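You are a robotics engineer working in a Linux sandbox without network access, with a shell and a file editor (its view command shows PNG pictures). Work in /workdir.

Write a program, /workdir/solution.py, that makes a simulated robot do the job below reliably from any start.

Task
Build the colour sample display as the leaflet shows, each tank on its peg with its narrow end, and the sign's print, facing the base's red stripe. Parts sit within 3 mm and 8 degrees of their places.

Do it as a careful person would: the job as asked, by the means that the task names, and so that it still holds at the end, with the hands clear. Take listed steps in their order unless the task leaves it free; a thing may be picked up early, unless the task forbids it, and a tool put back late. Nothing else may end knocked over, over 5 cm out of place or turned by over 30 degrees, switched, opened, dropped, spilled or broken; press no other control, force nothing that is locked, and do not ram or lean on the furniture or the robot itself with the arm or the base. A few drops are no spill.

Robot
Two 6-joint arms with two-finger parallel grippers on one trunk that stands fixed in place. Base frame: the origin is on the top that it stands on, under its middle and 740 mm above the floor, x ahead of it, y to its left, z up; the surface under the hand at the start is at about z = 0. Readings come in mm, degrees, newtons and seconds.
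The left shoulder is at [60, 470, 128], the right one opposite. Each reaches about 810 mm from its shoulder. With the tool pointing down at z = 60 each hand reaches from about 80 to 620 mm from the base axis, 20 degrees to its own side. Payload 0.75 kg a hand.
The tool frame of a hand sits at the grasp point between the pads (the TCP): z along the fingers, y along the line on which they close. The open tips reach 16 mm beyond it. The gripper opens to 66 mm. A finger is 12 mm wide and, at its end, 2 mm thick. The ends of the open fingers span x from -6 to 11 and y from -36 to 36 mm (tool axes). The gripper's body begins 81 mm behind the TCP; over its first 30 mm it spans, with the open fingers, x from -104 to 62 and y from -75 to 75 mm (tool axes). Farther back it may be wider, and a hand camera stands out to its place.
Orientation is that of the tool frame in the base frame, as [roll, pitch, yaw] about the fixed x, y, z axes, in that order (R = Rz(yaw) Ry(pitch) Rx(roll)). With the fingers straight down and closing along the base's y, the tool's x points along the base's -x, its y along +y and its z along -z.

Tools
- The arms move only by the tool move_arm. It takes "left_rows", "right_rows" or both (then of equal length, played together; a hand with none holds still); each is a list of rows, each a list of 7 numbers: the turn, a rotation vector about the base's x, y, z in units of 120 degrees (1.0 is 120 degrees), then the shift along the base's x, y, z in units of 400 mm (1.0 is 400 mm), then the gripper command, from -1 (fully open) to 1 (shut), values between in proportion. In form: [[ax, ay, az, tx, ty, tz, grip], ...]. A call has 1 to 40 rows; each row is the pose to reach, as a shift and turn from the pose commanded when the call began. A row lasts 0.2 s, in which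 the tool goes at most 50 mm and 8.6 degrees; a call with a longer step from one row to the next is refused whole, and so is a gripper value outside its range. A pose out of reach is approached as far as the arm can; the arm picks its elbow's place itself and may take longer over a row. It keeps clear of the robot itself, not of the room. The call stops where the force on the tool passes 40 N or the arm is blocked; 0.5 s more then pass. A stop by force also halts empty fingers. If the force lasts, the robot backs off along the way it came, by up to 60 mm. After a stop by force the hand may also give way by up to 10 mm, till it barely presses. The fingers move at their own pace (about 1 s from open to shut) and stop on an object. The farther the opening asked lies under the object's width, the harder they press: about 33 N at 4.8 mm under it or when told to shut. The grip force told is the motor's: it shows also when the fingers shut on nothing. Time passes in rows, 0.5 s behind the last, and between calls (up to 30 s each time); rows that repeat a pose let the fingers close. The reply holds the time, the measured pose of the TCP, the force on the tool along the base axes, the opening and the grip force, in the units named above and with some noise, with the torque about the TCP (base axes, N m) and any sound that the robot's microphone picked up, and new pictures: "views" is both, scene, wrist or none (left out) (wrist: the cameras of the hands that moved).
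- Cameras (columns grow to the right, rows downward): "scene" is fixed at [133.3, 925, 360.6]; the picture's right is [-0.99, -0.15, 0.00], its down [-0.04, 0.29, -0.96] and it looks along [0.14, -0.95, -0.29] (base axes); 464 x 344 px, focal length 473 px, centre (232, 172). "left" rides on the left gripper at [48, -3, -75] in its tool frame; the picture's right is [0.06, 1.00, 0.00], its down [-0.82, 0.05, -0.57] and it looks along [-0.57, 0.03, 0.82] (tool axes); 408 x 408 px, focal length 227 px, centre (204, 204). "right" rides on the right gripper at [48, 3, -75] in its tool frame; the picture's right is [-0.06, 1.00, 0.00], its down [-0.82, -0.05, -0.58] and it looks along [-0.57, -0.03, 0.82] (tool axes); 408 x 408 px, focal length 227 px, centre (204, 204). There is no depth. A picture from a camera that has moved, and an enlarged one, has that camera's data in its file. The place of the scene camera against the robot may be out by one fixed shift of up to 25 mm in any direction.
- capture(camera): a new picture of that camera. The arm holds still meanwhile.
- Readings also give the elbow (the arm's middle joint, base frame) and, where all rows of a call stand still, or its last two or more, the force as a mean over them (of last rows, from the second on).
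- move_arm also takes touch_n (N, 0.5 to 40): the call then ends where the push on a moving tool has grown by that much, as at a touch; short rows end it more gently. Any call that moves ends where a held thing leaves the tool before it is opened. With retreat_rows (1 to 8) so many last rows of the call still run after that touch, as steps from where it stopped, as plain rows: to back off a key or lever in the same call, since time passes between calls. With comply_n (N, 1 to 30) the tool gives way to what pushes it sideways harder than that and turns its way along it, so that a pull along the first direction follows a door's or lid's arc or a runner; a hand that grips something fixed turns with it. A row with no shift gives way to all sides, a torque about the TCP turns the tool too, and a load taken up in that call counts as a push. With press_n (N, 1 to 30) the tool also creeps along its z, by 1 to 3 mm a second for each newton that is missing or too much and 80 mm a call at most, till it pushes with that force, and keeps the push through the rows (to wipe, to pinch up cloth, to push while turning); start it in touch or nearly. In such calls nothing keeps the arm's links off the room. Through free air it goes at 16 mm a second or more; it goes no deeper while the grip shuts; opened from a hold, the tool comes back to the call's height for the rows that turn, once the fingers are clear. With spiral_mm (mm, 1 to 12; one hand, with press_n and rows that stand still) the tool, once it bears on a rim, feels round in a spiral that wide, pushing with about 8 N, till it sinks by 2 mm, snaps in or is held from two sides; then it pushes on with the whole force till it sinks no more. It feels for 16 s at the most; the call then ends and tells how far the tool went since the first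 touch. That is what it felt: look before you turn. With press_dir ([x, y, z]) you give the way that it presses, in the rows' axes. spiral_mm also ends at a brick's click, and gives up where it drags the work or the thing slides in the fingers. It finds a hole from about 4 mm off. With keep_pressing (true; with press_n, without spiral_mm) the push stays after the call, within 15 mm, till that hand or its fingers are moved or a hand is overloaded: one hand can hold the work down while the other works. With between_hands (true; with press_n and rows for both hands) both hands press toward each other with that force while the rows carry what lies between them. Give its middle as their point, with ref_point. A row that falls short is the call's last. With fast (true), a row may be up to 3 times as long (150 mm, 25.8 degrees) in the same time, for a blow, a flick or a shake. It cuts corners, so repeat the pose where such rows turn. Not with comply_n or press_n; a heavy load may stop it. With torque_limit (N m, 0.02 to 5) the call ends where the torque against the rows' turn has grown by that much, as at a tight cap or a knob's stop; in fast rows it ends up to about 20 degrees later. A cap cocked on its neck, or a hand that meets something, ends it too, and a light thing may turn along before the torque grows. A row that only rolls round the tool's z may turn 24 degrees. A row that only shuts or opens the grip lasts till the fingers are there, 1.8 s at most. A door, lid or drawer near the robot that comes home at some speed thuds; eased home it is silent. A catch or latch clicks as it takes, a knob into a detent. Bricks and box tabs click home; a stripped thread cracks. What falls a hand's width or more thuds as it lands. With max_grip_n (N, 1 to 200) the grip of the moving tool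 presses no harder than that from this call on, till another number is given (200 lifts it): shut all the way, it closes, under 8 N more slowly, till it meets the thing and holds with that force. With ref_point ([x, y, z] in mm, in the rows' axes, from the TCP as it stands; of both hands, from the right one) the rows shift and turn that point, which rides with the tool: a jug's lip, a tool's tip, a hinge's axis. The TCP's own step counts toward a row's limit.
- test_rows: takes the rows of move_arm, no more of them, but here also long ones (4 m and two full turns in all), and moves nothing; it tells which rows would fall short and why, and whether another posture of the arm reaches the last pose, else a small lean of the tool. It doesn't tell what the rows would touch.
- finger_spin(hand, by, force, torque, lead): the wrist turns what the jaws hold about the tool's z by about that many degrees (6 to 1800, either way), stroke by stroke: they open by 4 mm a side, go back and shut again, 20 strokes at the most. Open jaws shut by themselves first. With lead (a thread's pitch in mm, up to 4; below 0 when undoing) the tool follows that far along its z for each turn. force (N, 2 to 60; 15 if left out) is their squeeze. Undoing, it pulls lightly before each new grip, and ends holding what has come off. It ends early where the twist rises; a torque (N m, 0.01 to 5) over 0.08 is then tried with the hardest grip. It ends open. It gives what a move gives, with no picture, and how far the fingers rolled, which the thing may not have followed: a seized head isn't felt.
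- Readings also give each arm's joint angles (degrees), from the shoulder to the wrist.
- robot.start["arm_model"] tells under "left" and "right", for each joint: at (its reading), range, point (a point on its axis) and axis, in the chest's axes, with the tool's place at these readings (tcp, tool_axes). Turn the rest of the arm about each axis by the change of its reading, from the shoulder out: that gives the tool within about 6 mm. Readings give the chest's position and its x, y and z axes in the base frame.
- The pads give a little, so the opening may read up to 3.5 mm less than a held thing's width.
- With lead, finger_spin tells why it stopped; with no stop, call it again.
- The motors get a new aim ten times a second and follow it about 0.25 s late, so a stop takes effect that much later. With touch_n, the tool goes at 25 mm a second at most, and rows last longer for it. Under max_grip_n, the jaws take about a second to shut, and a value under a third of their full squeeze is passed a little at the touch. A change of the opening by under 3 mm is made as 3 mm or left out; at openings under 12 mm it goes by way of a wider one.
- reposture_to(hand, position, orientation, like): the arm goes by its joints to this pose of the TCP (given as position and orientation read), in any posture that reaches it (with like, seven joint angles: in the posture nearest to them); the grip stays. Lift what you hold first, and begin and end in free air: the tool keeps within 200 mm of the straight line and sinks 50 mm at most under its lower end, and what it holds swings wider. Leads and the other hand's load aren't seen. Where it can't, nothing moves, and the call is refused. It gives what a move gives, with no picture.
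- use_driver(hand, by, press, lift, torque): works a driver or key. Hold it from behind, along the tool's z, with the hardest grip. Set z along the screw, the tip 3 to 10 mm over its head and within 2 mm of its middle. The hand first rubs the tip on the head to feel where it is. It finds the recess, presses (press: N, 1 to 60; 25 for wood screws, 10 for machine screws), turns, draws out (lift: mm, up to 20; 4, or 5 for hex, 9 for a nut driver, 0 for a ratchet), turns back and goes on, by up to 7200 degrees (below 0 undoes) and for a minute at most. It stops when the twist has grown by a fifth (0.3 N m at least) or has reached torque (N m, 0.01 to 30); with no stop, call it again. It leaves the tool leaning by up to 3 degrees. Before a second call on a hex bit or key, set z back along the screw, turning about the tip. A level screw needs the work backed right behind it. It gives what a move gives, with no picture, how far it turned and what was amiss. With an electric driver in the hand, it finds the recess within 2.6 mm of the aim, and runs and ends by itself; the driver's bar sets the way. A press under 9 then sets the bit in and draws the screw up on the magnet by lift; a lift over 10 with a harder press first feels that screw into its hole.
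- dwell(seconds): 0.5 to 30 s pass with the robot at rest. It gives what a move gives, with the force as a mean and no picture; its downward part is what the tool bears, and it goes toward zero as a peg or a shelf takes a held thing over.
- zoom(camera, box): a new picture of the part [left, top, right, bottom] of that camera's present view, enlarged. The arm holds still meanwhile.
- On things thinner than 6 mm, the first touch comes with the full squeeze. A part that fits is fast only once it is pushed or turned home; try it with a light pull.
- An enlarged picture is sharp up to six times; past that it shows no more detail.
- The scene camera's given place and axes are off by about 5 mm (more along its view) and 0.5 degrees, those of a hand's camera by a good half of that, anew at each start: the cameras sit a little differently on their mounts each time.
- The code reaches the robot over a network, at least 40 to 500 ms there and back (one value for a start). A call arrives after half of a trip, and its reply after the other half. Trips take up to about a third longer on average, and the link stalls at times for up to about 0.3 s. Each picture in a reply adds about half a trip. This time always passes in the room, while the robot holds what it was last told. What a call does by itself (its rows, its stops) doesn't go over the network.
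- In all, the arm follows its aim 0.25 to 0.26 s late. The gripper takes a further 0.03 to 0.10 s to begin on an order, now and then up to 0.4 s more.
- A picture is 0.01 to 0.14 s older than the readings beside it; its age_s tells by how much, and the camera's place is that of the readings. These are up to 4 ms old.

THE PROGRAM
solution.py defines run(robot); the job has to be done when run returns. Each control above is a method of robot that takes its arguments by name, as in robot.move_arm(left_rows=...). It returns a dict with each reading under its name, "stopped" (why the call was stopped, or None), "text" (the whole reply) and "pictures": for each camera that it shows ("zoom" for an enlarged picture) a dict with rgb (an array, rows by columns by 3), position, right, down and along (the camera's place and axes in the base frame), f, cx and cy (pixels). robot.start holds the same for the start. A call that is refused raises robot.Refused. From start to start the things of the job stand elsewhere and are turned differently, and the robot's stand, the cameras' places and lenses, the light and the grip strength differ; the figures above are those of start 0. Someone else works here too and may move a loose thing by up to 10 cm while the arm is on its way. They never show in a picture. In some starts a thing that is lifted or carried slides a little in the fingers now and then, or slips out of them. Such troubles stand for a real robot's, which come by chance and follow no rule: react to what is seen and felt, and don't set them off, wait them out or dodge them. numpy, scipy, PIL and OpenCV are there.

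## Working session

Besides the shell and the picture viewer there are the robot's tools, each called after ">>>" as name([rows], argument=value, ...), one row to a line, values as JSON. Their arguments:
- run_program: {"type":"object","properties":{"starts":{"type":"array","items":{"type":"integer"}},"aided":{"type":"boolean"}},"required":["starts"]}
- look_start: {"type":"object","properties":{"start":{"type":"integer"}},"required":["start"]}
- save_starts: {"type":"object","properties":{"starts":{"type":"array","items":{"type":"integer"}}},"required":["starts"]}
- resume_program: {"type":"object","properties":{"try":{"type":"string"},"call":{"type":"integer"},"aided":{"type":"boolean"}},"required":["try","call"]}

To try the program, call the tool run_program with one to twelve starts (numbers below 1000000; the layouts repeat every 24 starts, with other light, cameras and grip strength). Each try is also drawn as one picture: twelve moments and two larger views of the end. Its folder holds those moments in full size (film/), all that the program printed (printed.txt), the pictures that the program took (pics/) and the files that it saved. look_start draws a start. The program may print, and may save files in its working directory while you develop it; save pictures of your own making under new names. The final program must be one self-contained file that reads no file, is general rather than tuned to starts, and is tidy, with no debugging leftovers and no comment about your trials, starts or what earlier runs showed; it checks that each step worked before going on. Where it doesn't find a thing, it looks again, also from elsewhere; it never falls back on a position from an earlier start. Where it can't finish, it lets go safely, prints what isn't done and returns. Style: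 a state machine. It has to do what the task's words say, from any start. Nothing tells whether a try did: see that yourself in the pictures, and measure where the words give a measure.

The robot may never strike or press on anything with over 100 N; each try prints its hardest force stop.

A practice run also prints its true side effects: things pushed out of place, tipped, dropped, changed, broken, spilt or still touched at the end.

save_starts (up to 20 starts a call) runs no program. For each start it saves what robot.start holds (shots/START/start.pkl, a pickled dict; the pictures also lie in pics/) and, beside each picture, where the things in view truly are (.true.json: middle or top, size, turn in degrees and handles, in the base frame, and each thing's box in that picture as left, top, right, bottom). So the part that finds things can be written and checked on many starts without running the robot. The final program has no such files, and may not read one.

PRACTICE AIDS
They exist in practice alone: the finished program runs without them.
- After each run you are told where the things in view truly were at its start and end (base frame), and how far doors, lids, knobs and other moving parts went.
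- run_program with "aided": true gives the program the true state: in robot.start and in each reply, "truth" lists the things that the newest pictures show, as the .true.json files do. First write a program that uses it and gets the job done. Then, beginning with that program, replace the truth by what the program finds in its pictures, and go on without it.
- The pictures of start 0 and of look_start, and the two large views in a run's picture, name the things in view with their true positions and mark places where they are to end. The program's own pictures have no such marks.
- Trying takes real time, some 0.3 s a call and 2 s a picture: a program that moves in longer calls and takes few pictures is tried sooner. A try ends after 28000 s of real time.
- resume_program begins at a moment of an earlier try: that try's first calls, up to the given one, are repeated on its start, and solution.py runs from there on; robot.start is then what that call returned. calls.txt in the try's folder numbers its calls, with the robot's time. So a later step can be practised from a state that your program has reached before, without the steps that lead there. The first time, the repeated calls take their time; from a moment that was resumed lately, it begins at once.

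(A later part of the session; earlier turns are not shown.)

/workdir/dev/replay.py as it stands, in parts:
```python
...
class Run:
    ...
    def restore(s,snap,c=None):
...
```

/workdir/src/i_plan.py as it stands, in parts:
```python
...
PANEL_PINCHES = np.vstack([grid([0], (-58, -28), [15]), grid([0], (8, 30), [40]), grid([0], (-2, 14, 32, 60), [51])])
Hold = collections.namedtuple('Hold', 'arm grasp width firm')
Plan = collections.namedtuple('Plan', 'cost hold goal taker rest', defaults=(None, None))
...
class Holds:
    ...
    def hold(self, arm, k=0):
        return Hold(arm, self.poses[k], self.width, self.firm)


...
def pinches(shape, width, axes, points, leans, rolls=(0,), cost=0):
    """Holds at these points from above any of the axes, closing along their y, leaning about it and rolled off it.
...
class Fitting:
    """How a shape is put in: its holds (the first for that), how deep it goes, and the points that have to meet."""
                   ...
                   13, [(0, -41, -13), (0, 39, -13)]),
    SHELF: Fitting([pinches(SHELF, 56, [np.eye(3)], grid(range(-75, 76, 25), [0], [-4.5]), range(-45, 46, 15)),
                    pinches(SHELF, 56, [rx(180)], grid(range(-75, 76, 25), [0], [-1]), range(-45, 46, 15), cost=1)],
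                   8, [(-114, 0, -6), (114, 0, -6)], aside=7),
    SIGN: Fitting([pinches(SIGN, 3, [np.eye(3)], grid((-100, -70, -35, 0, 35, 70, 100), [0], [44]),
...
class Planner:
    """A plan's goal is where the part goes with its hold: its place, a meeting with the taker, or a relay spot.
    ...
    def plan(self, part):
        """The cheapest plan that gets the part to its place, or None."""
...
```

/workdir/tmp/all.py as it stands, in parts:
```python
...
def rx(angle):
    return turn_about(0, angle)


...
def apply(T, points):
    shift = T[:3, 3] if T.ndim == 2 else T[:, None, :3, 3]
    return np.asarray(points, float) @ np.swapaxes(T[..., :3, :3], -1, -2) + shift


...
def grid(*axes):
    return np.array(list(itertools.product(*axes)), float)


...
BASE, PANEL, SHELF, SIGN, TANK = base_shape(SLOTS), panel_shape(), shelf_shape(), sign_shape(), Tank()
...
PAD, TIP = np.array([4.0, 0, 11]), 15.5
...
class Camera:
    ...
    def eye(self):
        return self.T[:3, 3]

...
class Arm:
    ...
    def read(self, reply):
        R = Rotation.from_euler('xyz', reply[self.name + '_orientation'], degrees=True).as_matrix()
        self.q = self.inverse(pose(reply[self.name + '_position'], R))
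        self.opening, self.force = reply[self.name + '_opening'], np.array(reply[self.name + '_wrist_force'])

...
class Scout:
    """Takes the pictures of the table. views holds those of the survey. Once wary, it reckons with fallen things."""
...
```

```bash
cd /workdir && cp -r src tmp/src_ctx10 && python3 - <<'E'
p='src/i_plan.py';s=open(p).read()
old="""    SHELF: Fitting([pinches(SHELF, 56, [np.eye(3)], grid(range(-75, 76, 25), [0], [-4.5]), range(-45, 46, 15)),
                    pinches(SHELF, 56, [rx(180)], grid(range(-75, 76, 25), [0], [-1]), range(-45, 46, 15), cost=1)],
"""
new="""    SHELF: Fitting([pinches(SHELF, 56, [np.eye(3)], SHELF_PINCHES - 4.5 * Z, range(-45, 46, 15)),
                    pinches(SHELF, 56, [np.eye(3)], SHELF_PINCHES - 8 * Z, range(-30, 31, 15), (-6, 6)),
                    pinches(SHELF, 56, [rx(180)], SHELF_PINCHES - Z, range(-45, 46, 15), cost=1)],
"""
assert old in s
s=s.replace(old,new)
s=s.replace("Hold = collections.namedtuple('Hold'","SHELF_PINCHES = grid(range(-75, 76, 25), [0], [0])\nHold = collections.namedtuple('Hold'",1)
open(p,'w').write(s)
E
python3 dev/build.py dev/x6.py; cd dev; cat > u3.py <<'E'
from replay import *
import time
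R=Run(sys.argv[1])
for st in [s for s in R.states if s[1]=='make_plan' and s[2]>=int(sys.argv[2])]:
  c=R.restore(st[3]);part=R.part;sc=Scout(c);sc.plain=R.plain;pl=Planner(c,sc)
  t=time.time();p=pl.plan(part)
  if p is None: print(st[2],None);continue
  g=p.hold.grasp
  print(st[2],part.name,f'{p.cost:.1f}',p.hold.arm.name,apply(g,PAD).round(1),g[:3,2].round(2),'taker' if p.taker else '','relay' if p.rest is not None else '',f'{time.time()-t:.1f}s')
E
python3 u3.py 21_112 147; cat q1.py | head -40
```

```text
147 shelf 5.7 left [ 0.   0.  -4.4] [-0.   -0.1  -0.99]   0.5s
149 shelf 6.2 left [ 0.   0.  -4.4] [-0.   -0.1  -0.99]   0.4s
151 shelf 5.8 left [ 0.   0.  -4.4] [-0.   -0.1  -0.99]   0.5s
153 shelf 6.9 left [ 0.   0.  -4.4] [-0.   -0.1  -0.99]   0.4s
155 shelf 6.3 left [ 0.   0.  -4.4] [-0.   -0.1  -0.99]   0.4s
157 shelf 6.2 left [ 0.   0.  -4.4] [-0.   -0.1  -0.99]   0.4s
159 shelf 6.2 left [ 0.   0.  -4.4] [-0.   -0.1  -0.99]   0.4s
"""plans every part of every layout from the true places, with noise"""
from fake import *
LAY=pickle.load(open('/workdir/tmp/layouts.pkl','rb'))
def setup(s,seed=0):
    f=Fake(s);c=Cell(f);sc=Scout(c);T=LAY[s];g=lambda n:[t for t in T if n in t['name']];rng=np.random.default_rng(seed);c.rng=rng
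    P=lambda t,z:pose((*(t['centre'][:2]+rng.normal(0,1.5,2)),z),rz(t['yaw']+rng.normal(0,.5)))
    for a in c.arms: a.slop=0;a.errors=rng.normal(size=len(ERROR_SPREAD))*ERROR_SPREAD*0.7
    c.base.T=P(g('base')[0],20);c.sign.T=P(g('sign')[0],4);c.rack.T=c.sign.T@inv(IN_RACK[2])
    for p,R in zip(c.panels,IN_RACK): p.T=c.rack.T@R
    for p,t in zip(c.shelves,g('pegged')):
        p.T=P(t,max(6,t['centre'][2]-1.2))
        if t['tilt']>2:
            r=min((apply(inv(p.T),np.array(x['centre'])) for x in g('rest')),key=norm);a=t['tilt']+rng.normal(0,1)
            p.T=p.T@pose(R=rx(a*np.sign(r[1])) if a>13 else ry(-a*np.sign(r[0])) if abs(r[0])>50 else rx(a*np.sign(r[1])))
    for p in c.tanks: t=g(p.colour+' sample')[0];p.T=P(t,0)
    c.leaflet.T=P(g('leaflet')[0],0)@pose((0,-95,0)) if g('leaflet') else pose((LEAF.get(s,(570,0))+(0,)),rz(-90))
    c.walls.T=pose((785,min(-585,min(p.T[1,3] for p in c.tanks)-85),0))
    rests=[(solid_shape(grid((-85,85),(-18,18),(0,16))),P(t,0)) for t in g('rest')]
    sc.bare=lambda pts:np.all([sh.distances(apply(inv(T),pts.reshape(-1,3)))>8 for sh,T in rests],0).reshape(pts.shape[:-1])
    if s in TRUE: c.leaflet.T,c.walls.T=TRUE[s]
    return c,sc,Planner(c,sc)
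LEAF={};TRUE=pickle.load(open('/workdir/tmp/true_room.pkl','rb')) if os.path.exists('/workdir/tmp/true_room.pkl') else {}
if __name__=='__main__':
  for s in map(int,sys.argv[1:]):
   for seed in range(int(os.environ.get('N',2))):
    c,sc,pl=setup(s,seed);out=[];t=time.time()
    for p in c.parts:
        plan=pl.plan(p)
        out.append('NONE' if plan is None else f"{plan.hold.arm.name[0]}{'H' if plan.taker else '' if plan.rest is None else 'R'}{plan.cost:.0f}")
        p.T=c.base.T@p.place
    print(s,' '.join(out),f'{time.time()-t:.0f}s',flush=True)
```

```bash
cd /workdir/dev && (N=1 python3 q1.py 0 1 2 3 4 5 6 7 8 9 10 11 > ../tmp/qa.txt & N=1 python3 q1.py 12 13 14 15 16 17 18 19 20 21 22 23 > ../tmp/qb.txt; wait); cat ../tmp/qa.txt ../tmp/qb.txt; cat x6.py | head -80
```

```text
0 l3 l7 l2 r2 r11 r3 r3 r3 rR17 r9 r9 r6 lH13 15s
1 l3 l7 l8 r3 rR10 rR12 r4 r3 l11 rR10 r4 r3 l2 13s
2 l3 lH12 l3 r2 r4 r3 r3 r3 r3 r3 r3 r3 l4 13s
3 l3 l2 l4 r2 r3 r4 rR15 r7 r3 r3 r4 r4 l2 14s
4 l3 lH12 l2 r3 r5 r4 rR11 r4 r4 r3 r4 r4 l3 16s
5 l4 l2 l2 r2 r4 r4 rR15 r4 rR13 r7 r7 r6 lH12 20s
6 l3 l3 l2 l3 rR13 r6 r4 r3 rR11 r12 rR17 r9 l2 18s
7 l3 l5 l2 r3 rR12 rR11 r4 r4 rR12 rR16 r3 rR14 l2 22s
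8 l3 l2 l4 r2 rR20 r3 rR18 r4 rR21 rR23 rR13 r4 lH11 40s
9 l5 l2 l2 r2 r3 rR16 rR12 r4 r8 r9 r8 r9 l4 16s
10 l3 lH13 l3 r5 rR10 rR11 r10 r4 r4 r3 r3 r3 l3 15s
11 lH14 l3 l2 r3 r3 r4 r3 r6 rR11 r4 r3 rR11 l5 15s
12 lH12 l2 l2 r2 r4 r4 r4 rR13 r4 r4 rR17 rR13 l2 22s
13 l3 l3 l2 rH13 r5 r5 rR11 r4 r4 r3 rR11 r9 l2 26s
14 l3 lH15 l3 rR11 rR12 r4 r4 rR11 rR17 r3 r7 rR11 l2 25s
15 lH13 l2 l2 r3 r3 r3 r4 rR12 r3 NONE r10 rR12 l2 17s
16 l4 l3 l7 r2 r3 rR15 r4 rR11 r3 r4 r3 r10 l2 16s
17 l3 lH12 l2 r3 rR11 rR16 r3 r3 rR12 r4 r3 r4 l2 21s
18 l3 lH12 l2 r4 rR10 rR16 r4 rR17 r4 r4 r14 r3 l3 18s
19 l3 lH12 l3 r2 r4 r3 r4 r3 rR11 r5 r3 rR11 l2 17s
20 l3 l4 l3 r2 r4 r3 rR15 r4 r9 rR13 r9 rR12 l4 17s
21 l5 l2 l3 r3 r5 r5 l6 l4 r8 rR13 rR11 rR12 l2 13s
22 l4 l2 l2 r7 r5 r5 l5 rR15 r4 rR13 r4 rR11 l2 17s
23 l3 lH12 l3 r2 r4 r3 r3 r3 r4 r3 rR18 r4 l3 13s
# development harness: traces what the program does
import time,pickle,traceback,os
np.set_printoptions(precision=1,suppress=True,linewidth=220)
TR=open('trace.txt','w');CTX={'t':0,'n':0}
def say(*a): print(f"[{CTX['n']} {CTX['t']:.0f}s]",*a,file=TR,flush=True)
class Rec2(Recorder):
    def _put(s,name,kw,r):
        if name!='start': CTX['n']+=1
        CTX['t']=r.get('time',CTX['t']);CTX['last']=r;CTX.setdefault('tr',{}).update({'display base':t for t in r.get('truth') or [] if 'display base' in t['name']});super()._put(name,kw,r)
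def wrap(owner,name,after=None,before=None):
    f=owner[name] if isinstance(owner,dict) else getattr(owner,name)
    def g(*a,**k):
        if before: before(*a,**k)
        t=time.process_time();r=f(*a,**k)
        if after: after(r,time.process_time()-t,*a,**k)
        return r
    g.__name__=name
    if isinstance(owner,dict): owner[name]=g
    else: setattr(owner,name,g)
def P(T): return 'None' if T is None else f'{T[:3,3]} y{yaw_of(T):.1f} t{tilt_of(T):.1f}'
def snapshot(b):
    c=b.cell
    return dict(arms=[{k:getattr(a,k) for k in('errors','slop','wood','grasp','q','aim','grip','opening','way_out')}|{'part':a.part and c.things.index(a.part)}|(dict(held=a.hold.grasp,width=a.hold.width,firm=a.hold.firm) if a.hold else {}) for a in c.arms],
                things=[(t.T,t.seated) for t in c.things],walls=c.walls.T,part=b.part and c.things.index(b.part),plain=b.scout.plain,more=[(t.source,t.near) for t in c.things])
def instrument(robot,b):
    c=b.cell
    for st in 'survey calibrate take_stock choose_part find_part find_display find_rack make_plan pick hand_over relay seat put_aside review finish'.split():
        if hasattr(Builder,st): wrap(Builder,st,before=lambda s,st=st:(robot.note('state',st,CTX['n'],snapshot(s)),say('==',st,s.part.name if s.part else '') if st not in('choose_part','make_plan') else 0))
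    wrap(Builder,'recover',before=lambda s,e:say('!!! SETBACK',e,'openings',[a.opening for a in c.arms]))
    def looked(v,t,cell,arm,points=None): v.n=CTX['n'];robot.note('view',arm.name,v.q,arm.opening,arm.other.q,arm.other.opening,v.n,snapshot(b))
    wrap(Cell,'look',looked)
    wrap(Scout,'identify',lambda r,t,s,th,V,*a:say(' identify',th.name,P(r),f'{t:.1f}s'))
    wrap(Scout,'recognise',lambda r,t,s,th,v,G,*a:say(' recognise',th.name,r,P(th.T),'d',difference(th.T,G[0]),'q',CTX['q'][CTX['q0']:],f'{t:.1f}s'),lambda *a:CTX.update(q0=len(CTX['q'])))
    CTX['q']=[]
    def located(f,t,V,shape,T,*a,**k):
        CTX['q'].append(round(float(f.quality),2))
        if c.base.T is not None: robot.note('fit',[getattr(v,'n',0) for v in V],[v.T for v in V],next((n for n in('PANEL','SHELF','SIGN','TANK','BASE','LEAFLET') if globals()[n] is shape),'GROUP'),T,f.T,f.quality,CTX['n'])
        CTX.setdefault('fits',[]).append((f,T))
    wrap(globals(),'locate',located)
    def measured(G,t,g,part,place,views,sp):
        F=CTX['fits'][CTX['f0']:];rel=difference(inv(G.place)@G.T,np.eye(4));f=G.fit
        robot.note('measure',c.things.index(part),f.T,G.place,CTX['n'])
        say('  gauge',' '.join(f'a{x.quality:.2f}/{x.found:.0f}/{norm(apply(x.T@inv(T),f.T[:3,3])-f.T[:3,3]):.1f}' for x,T in F[:len(views)]),f'q {f.quality:.2f}/{f.found:.0f} slid',difference(f.T,CTX['T0']),'rel',rel,'true',TRUE(part,G.T),f'{t:.1f}s')
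    def TRUE(part,T):
        key={PANEL:'side panel',SHELF:'pegged',SIGN:'header'}.get(part.shape,part.colour+' sample');tr=CTX.get('tr',{})
        ts=[t for t in CTX['last'].get('truth') or [] if key in t['name']]
        if not ts or 'display base' not in tr: return ''
        t=min(ts,key=lambda t:norm(np.array(t['centre'])-apply(T,part.shape.middle)));bs=tr['display base'];B=pose(np.array(bs['centre'])+10*Z,rz(bs['yaw']))
        return apply(inv(B),t['centre'])-apply(part.place,np.array([0,0,13.4]) if part.shape is TANK else part.shape.middle),t['tilt']
    wrap(Gauge,'gauge',measured,lambda g,part,*a:CTX.update(f0=len(CTX.get('fits',[])),T0=part.body[1]))
    wrap(Gauge,'confirm',lambda r,t,*a:say('  confirm',r))
    wrap(Planner,'plan',lambda p,t,s,part:say(' plan',None if p is None else (f'{p.cost:.1f}',p.hold.arm.name,'H' if p.taker else 'D' if p.rest is None else f'R{tilt_of(p.goal):.0f}',p.hold.width,apply(p.hold.grasp,PAD),f'lean {180-tilt_of(p.hold.grasp):.0f}',f'goal {p.goal[:3,3]}'),f'{t:.1f}s'))
    def mark(*a,**k): CTX['n0']=CTX['n']
    wrap(Arm,'settle',lambda r,t,a,T,k,up,tol:say('  settle',CTX['n']-CTX['n0'],f'steps, off {r:.1f} F {a.force@up:.1f}'),mark)
    wrap(Arm,'press',lambda r,t,a,T,k:say('  press',CTX['n']-CTX['n0'],'steps',a.misses(T,k,Z)[0].mean(0),f'{a.misses(T,k,Z)[1]:.1f}','F',a.force),mark)
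    wrap(Hands,'close_on',lambda r,t,h,p,T,hold,*a:say('  closed',hold.arm.opening))
    wrap(Gauge,'post_observer',lambda r,t,*a:say('  observer',r,f'{t:.1f}s'))
    wrap(Scout,'calibrate',lambda r,t,s,arm,cal,n:say(' calibrated',arm.name,r,cal.agreement(arm),sum(v.arm is arm for v in cal.sightings),P(cal.base())))
    wrap(Scout,'measure_walls',lambda r,t,s:say(' walls',c.walls.T[:2,3]))
    wrap(Cell,'travel',lambda r,t,*a:r or say('  travel failed',f'{t:.1f}s'))
def run(robot):
    robot=Rec2(robot);b=Builder(robot);instrument(robot,b)
    if 'cell' in globals().get('HOOKS',{}): HOOKS['cell'](robot,b)
    try: b.run()
    except Exception: traceback.print_exc(file=TR);raise
    finally: robot.note('state','end',CTX['n'],snapshot(b));say('END',sum(p.seated for p in b.cell.parts),f'cpu {time.process_time():.0f}')
```

>>> run_program(starts=[112])

```text
start 112: the program ran to its end; ended at 960 s after 616 calls; force stops 0; side effects: none; picture: runs/022_start112/film.png
truly, at the start (base frame, mm): black display base middle [276.0, -3.0, 10.0], turned 48.0 degrees; stepped side panel middle [340.0, 364.0, 64.0], turned -81.0 degrees; stepped side panel middle [333.0, 409.0, 64.0], turned -81.0 degrees; pegged shelf middle [423.0, 234.0, 17.0], turned 1.0 degrees; pegged shelf middle [399.0, -229.0, 23.0], turned -1.0 degrees; red sample tank middle [518.0, -479.0, 13.0], turned -146.0 degrees; orange sample tank middle [251.0, -419.0, 13.0], turned 8.0 degrees; yellow sample tank middle [142.0, -239.0, 13.0], turned 90.0 degrees; green sample tank middle [292.0, -304.0, 13.0], turned 99.0 degrees; blue sample tank middle [531.0, -383.0, 13.0], turned 10.0 degrees; purple sample tank middle [696.0, -301.0, 13.0], turned 167.0 degrees;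 black sample tank middle [402.0, -361.0, 13.0], turned 31.0 degrees; white sample tank middle [480.0, -343.0, 13.0], turned 3.0 degrees; teal header sign middle [338.0, 319.0, 40.0], turned 9.0 degrees; shelf rest middle [399.0, -229.0, 8.0], turned -1.0 degrees; shelf rest middle [380.0, 200.0, 8.0], turned 0.0 degrees
truly, at the end (base frame, mm): black display base middle [276.0, -3.0, 10.0], turned 48.0 degrees; stepped side panel middle [193.0, -82.0, 66.0], turned 48.0 degrees; stepped side panel middle [345.0, 88.0, 66.0], turned 48.0 degrees; pegged shelf middle [255.0, 16.0, 95.0], turned -132.0 degrees; pegged shelf middle [303.0, -27.0, 57.0], turned 48.0 degrees; red sample tank middle [249.0, -87.0, 69.0], turned 48.0 degrees; orange sample tank middle [285.0, -47.0, 69.0], turned 48.0 degrees; yellow sample tank middle [321.0, -7.0, 69.0], turned 47.0 degrees; blue sample tank middle [201.0, -44.0, 107.0], turned 48.0 degrees; purple sample tank middle [237.0, -4.0, 107.0], turned 49.0 degrees; black sample tank middle [273.0, 36.0, 107.0], turned 49.0 degrees; white sample tank middle [309.0, 76.0, 107.0], turned 48.0 degrees; teal header sign middle [224.0, 45.0, 132.0], turned 48.0 degrees; teal vinyl stripe middle [402.0, 486.0, 70.0], turned -180.0 degrees; short black film piece middle [380.0, 562.0, 70.0], turned -180.0 degrees; slotted rack middle [331.0, 363.0, 9.0], turned -81.0 degrees
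```

```bash
cd /workdir/dev && python3 sm.py 22; grep -n -A16 "== pick shelf" ../runs/022_start112/trace.txt | head -50; cat sm.py; tail -12 ../runs/022_start112/trace.txt
```

```text
start112 si1 si1 sh1 sh1 bl1 pu1 bl1 wh1 re1 or1 ye1 gr1 si1 rel [-0.3 -0.1 -0.1  0.3  0.1  0.2] true  1.1s setbacks 1 [616 960s] END 13 cpu 169
58:[145 275s] == pick shelf
59-[147 279s]  recognise shelf True [ 406.8 -225.2   22.7] y-0.7 t0.3 d [ 2.8 -0.1 -0.1 -0.1 -1.3 -0.4] q [0.94] 0.1s
60-[151 284s]   settle 3 steps, off 0.6 F 2.9
61-[152 285s]   closed 55.2
62-[154 288s]  plan ('0.9', 'right', 'D', 56, array([ 0. ,  0. , -5.5]), 'lean 0', 'goal [308.1 -24.9  56. ]') 0.3s
63-[154 288s] == seat shelf
64-[158 300s]   observer True 1.6s
65-[160 300s]   gauge a0.90/54/0.4 a0.93/363/0.5 q 0.92/416 slid [ 0.5  0.5 -0.  -0.1 -0.2 -0.4] rel [ 1.2 -0.4  0.2  0.1 -4.4 77.6] true  0.5s
66-[163 302s]   gauge a0.83/39/0.2 a0.88/327/0.6 q 0.94/453 slid [ 0.4  0.4 -0.   0.  -0.1 -0. ] rel [-0.1 -0.5 -0.   1.2 -8.1 23.7] true  0.5s
67-[166 306s]   settle 3 steps, off 0.7 F 2.7
68-[174 314s]   press 8 steps [1.  1.7 0. ] 0.1 F [ 1.1  2.  12.4]
69-[176 314s]   gauge a0.93/169/1.7 a0.77/147/4.0 q 0.91/415 slid [ 0.1  0.6  0.   0.1 -0.1  0.2] rel [ 0.1 -0.  -0.2  0.2  0.4  0.2] true  0.8s
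70-[181 319s]   gauge a0.95/315/0.9 a0.89/181/0.9 q 0.95/464 slid [-0.  -0.  -0.1 -0.3  0.4 -0.4] rel [-0.  -0.  -0.1  0.2  0.4  0. ] true  0.8s
71-[181 319s]   confirm True
72-[181 319s] == find_part shelf
73-[183 323s]  recognise shelf True [425.8 237.7  16.3] y-178.8 t21.1 d [-2.2 -0.1  0.  -0.2  0.3  1.5] q [0.92] 0.1s
74-[183 323s]  plan ('5.8', 'left', 'D', 56, array([ 0. ,  0. , -4.4]), 'lean 6', 'goal [260.2  17.8  93.9]') 0.6s
75:[183 323s] == pick shelf
76-[185 327s]  recognise shelf True [426.4 237.7  16. ] y-178.8 t21.6 d [-0.6  0.   0.   0.7  0.1 -0.3] q [0.92] 0.1s
77-[189 331s]   settle 3 steps, off 0.6 F 3.7
78-[190 333s]   closed 55.2
79-[192 336s]  plan ('0.8', 'left', 'D', 56, array([-0.4,  0.2, -2.9]), 'lean 6', 'goal [260.2  17.8  93.9]') 0.3s
80-[192 336s] == seat shelf
81-[196 351s]   observer True 1.8s
82-[198 351s]   gauge a0.93/132/1.1 a0.88/283/0.9 q 0.92/447 slid [-0.4  0.1 -0.1 -0.3  0.1  0.1] rel [ 0.1  0.5 -0.1 -0.5 -7.9 78. ] true  1.0s
83-[201 353s]   gauge a0.94/185/0.5 a0.87/225/0.9 q 0.93/481 slid [-0.3 -0.2 -0.1 -0.3  0.2 -0.3] rel [-0.5  0.2 -0.1  1.8 -7.5 23.1] true  0.6s
84-[205 358s]   settle 4 steps, off 1.0 F -0.9
85-[210 363s]   press 5 steps [ 0.3 -0.7  0. ] 0.1 F [ 0.8 -5.  10.9]
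86-[212 363s]   gauge a0.92/267/0.6 a0.89/221/1.1 q 0.93/482 slid [-0.2 -0.3 -0.1 -0.3  0.3  0. ] rel [-0.2  0.1 -0.1  0.3 -0.6  0.4] true  0.6s
87-[217 368s]   gauge a0.78/264/0.2 a0.85/215/1.5 q 0.95/438 slid [-0.1 -0.  -0.1  0.3 -0.2  0.1] rel [-0.1  0.1 -0.1  0.2 -0.3  0.1] true  0.6s
88-[217 368s]   confirm True
89-[217 368s] == find_part blue tank
90-[219 372s]  recognise blue tank True [ 541.6 -379.3   -0. ] y11.4 t0.4 d [-0.1  0.  -2.3 -0.7 -0.5 -0. ] q [0.9, 0.53] 0.6s
91-[219 372s]  plan ('3.3', 'right', 'D', 29.5, array([-0. ,  8. ,  7.9]), 'lean 10', 'goal [206.5 -43.2  94. ]') 0.2s
"""seating tries and final offsets per run"""
import sys,re,glob
for d in sorted(glob.glob(f'/workdir/runs/{int(sys.argv[1]):03d}_start*'),key=lambda d:int(d.split('start')[1])):
    L=open(d+'/trace.txt').read().splitlines();out=[];tries={};cur=None;st=None;last='';sign=''
    for l in L:
        m=re.search(r'== (\w+) ?(.*)',l)
        if m: st,cur=m.groups()
        if st=='seat' and ' settle ' in l: tries[cur]=tries.get(cur,0)+1
        if ' gauge ' in l: last=l
        if 'confirm True' in l:
            out.append(f"{cur[:2]}{tries.pop(cur,0)}")
            if cur=='sign': sign=last[last.index('rel'):][:95]
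    print(d.split('/')[-1][4:],' '.join(out),sign,'setbacks',sum('SETBACK' in l for l in L),L[-1][-28:])
[587 928s]   observer True 2.1s
[589 928s]   gauge a0.87/249/1.0 a0.94/212/0.5 q 0.95/487 slid [ 0.1 -0.1 -0.1  0.  -0.3 -0.9] rel [-0.2 -0.   0.2 -2.  -1.3 74.4] true  0.9s
[592 931s]   gauge a0.90/213/1.1 a0.93/154/0.7 q 0.93/461 slid [-0.1  0.  -0.1  0.1 -0.2 -0.2] rel [ 0.1 -0.1 -0.4 -1.2  0.5 40.1] true  1.0s
[597 937s]   settle 5 steps, off 1.2 F -3.4
[601 941s]   press 4 steps [0.2 0.2 0. ] -3.3 F [ 0.4 -2.2  2.4]
[603 941s]   gauge a0.93/215/0.4 a0.92/139/0.4 q 0.93/459 slid [-0.  -0.  -0.2  0.2 -0.   0. ] rel [ 0.3  0.2  0.2  0.3  0.1 17. ] true  1.0s
[607 946s]   press 4 steps [-0.1  0.5  0. ] -3.8 F [ 0.8 -1.1  3.3]
[609 946s]   gauge a0.91/185/1.1 a0.90/129/0.6 q 0.90/436 slid [-0.  -0.  -0.2  0.2  0.  -0.5] rel [ 0.1 -0.1  0.1  0.4  0.7  2. ] true  1.0s
[614 951s]   gauge a0.86/358/0.6 a0.90/128/0.8 q 0.91/634 slid [-0.1 -0.3 -0.1  0.4  0.1 -0. ] rel [-0.3 -0.1 -0.1  0.3  0.1  0.2] true  1.1s
[614 951s]   confirm True
[614 951s] == finish 
[616 960s] END 13 cpu 169
```

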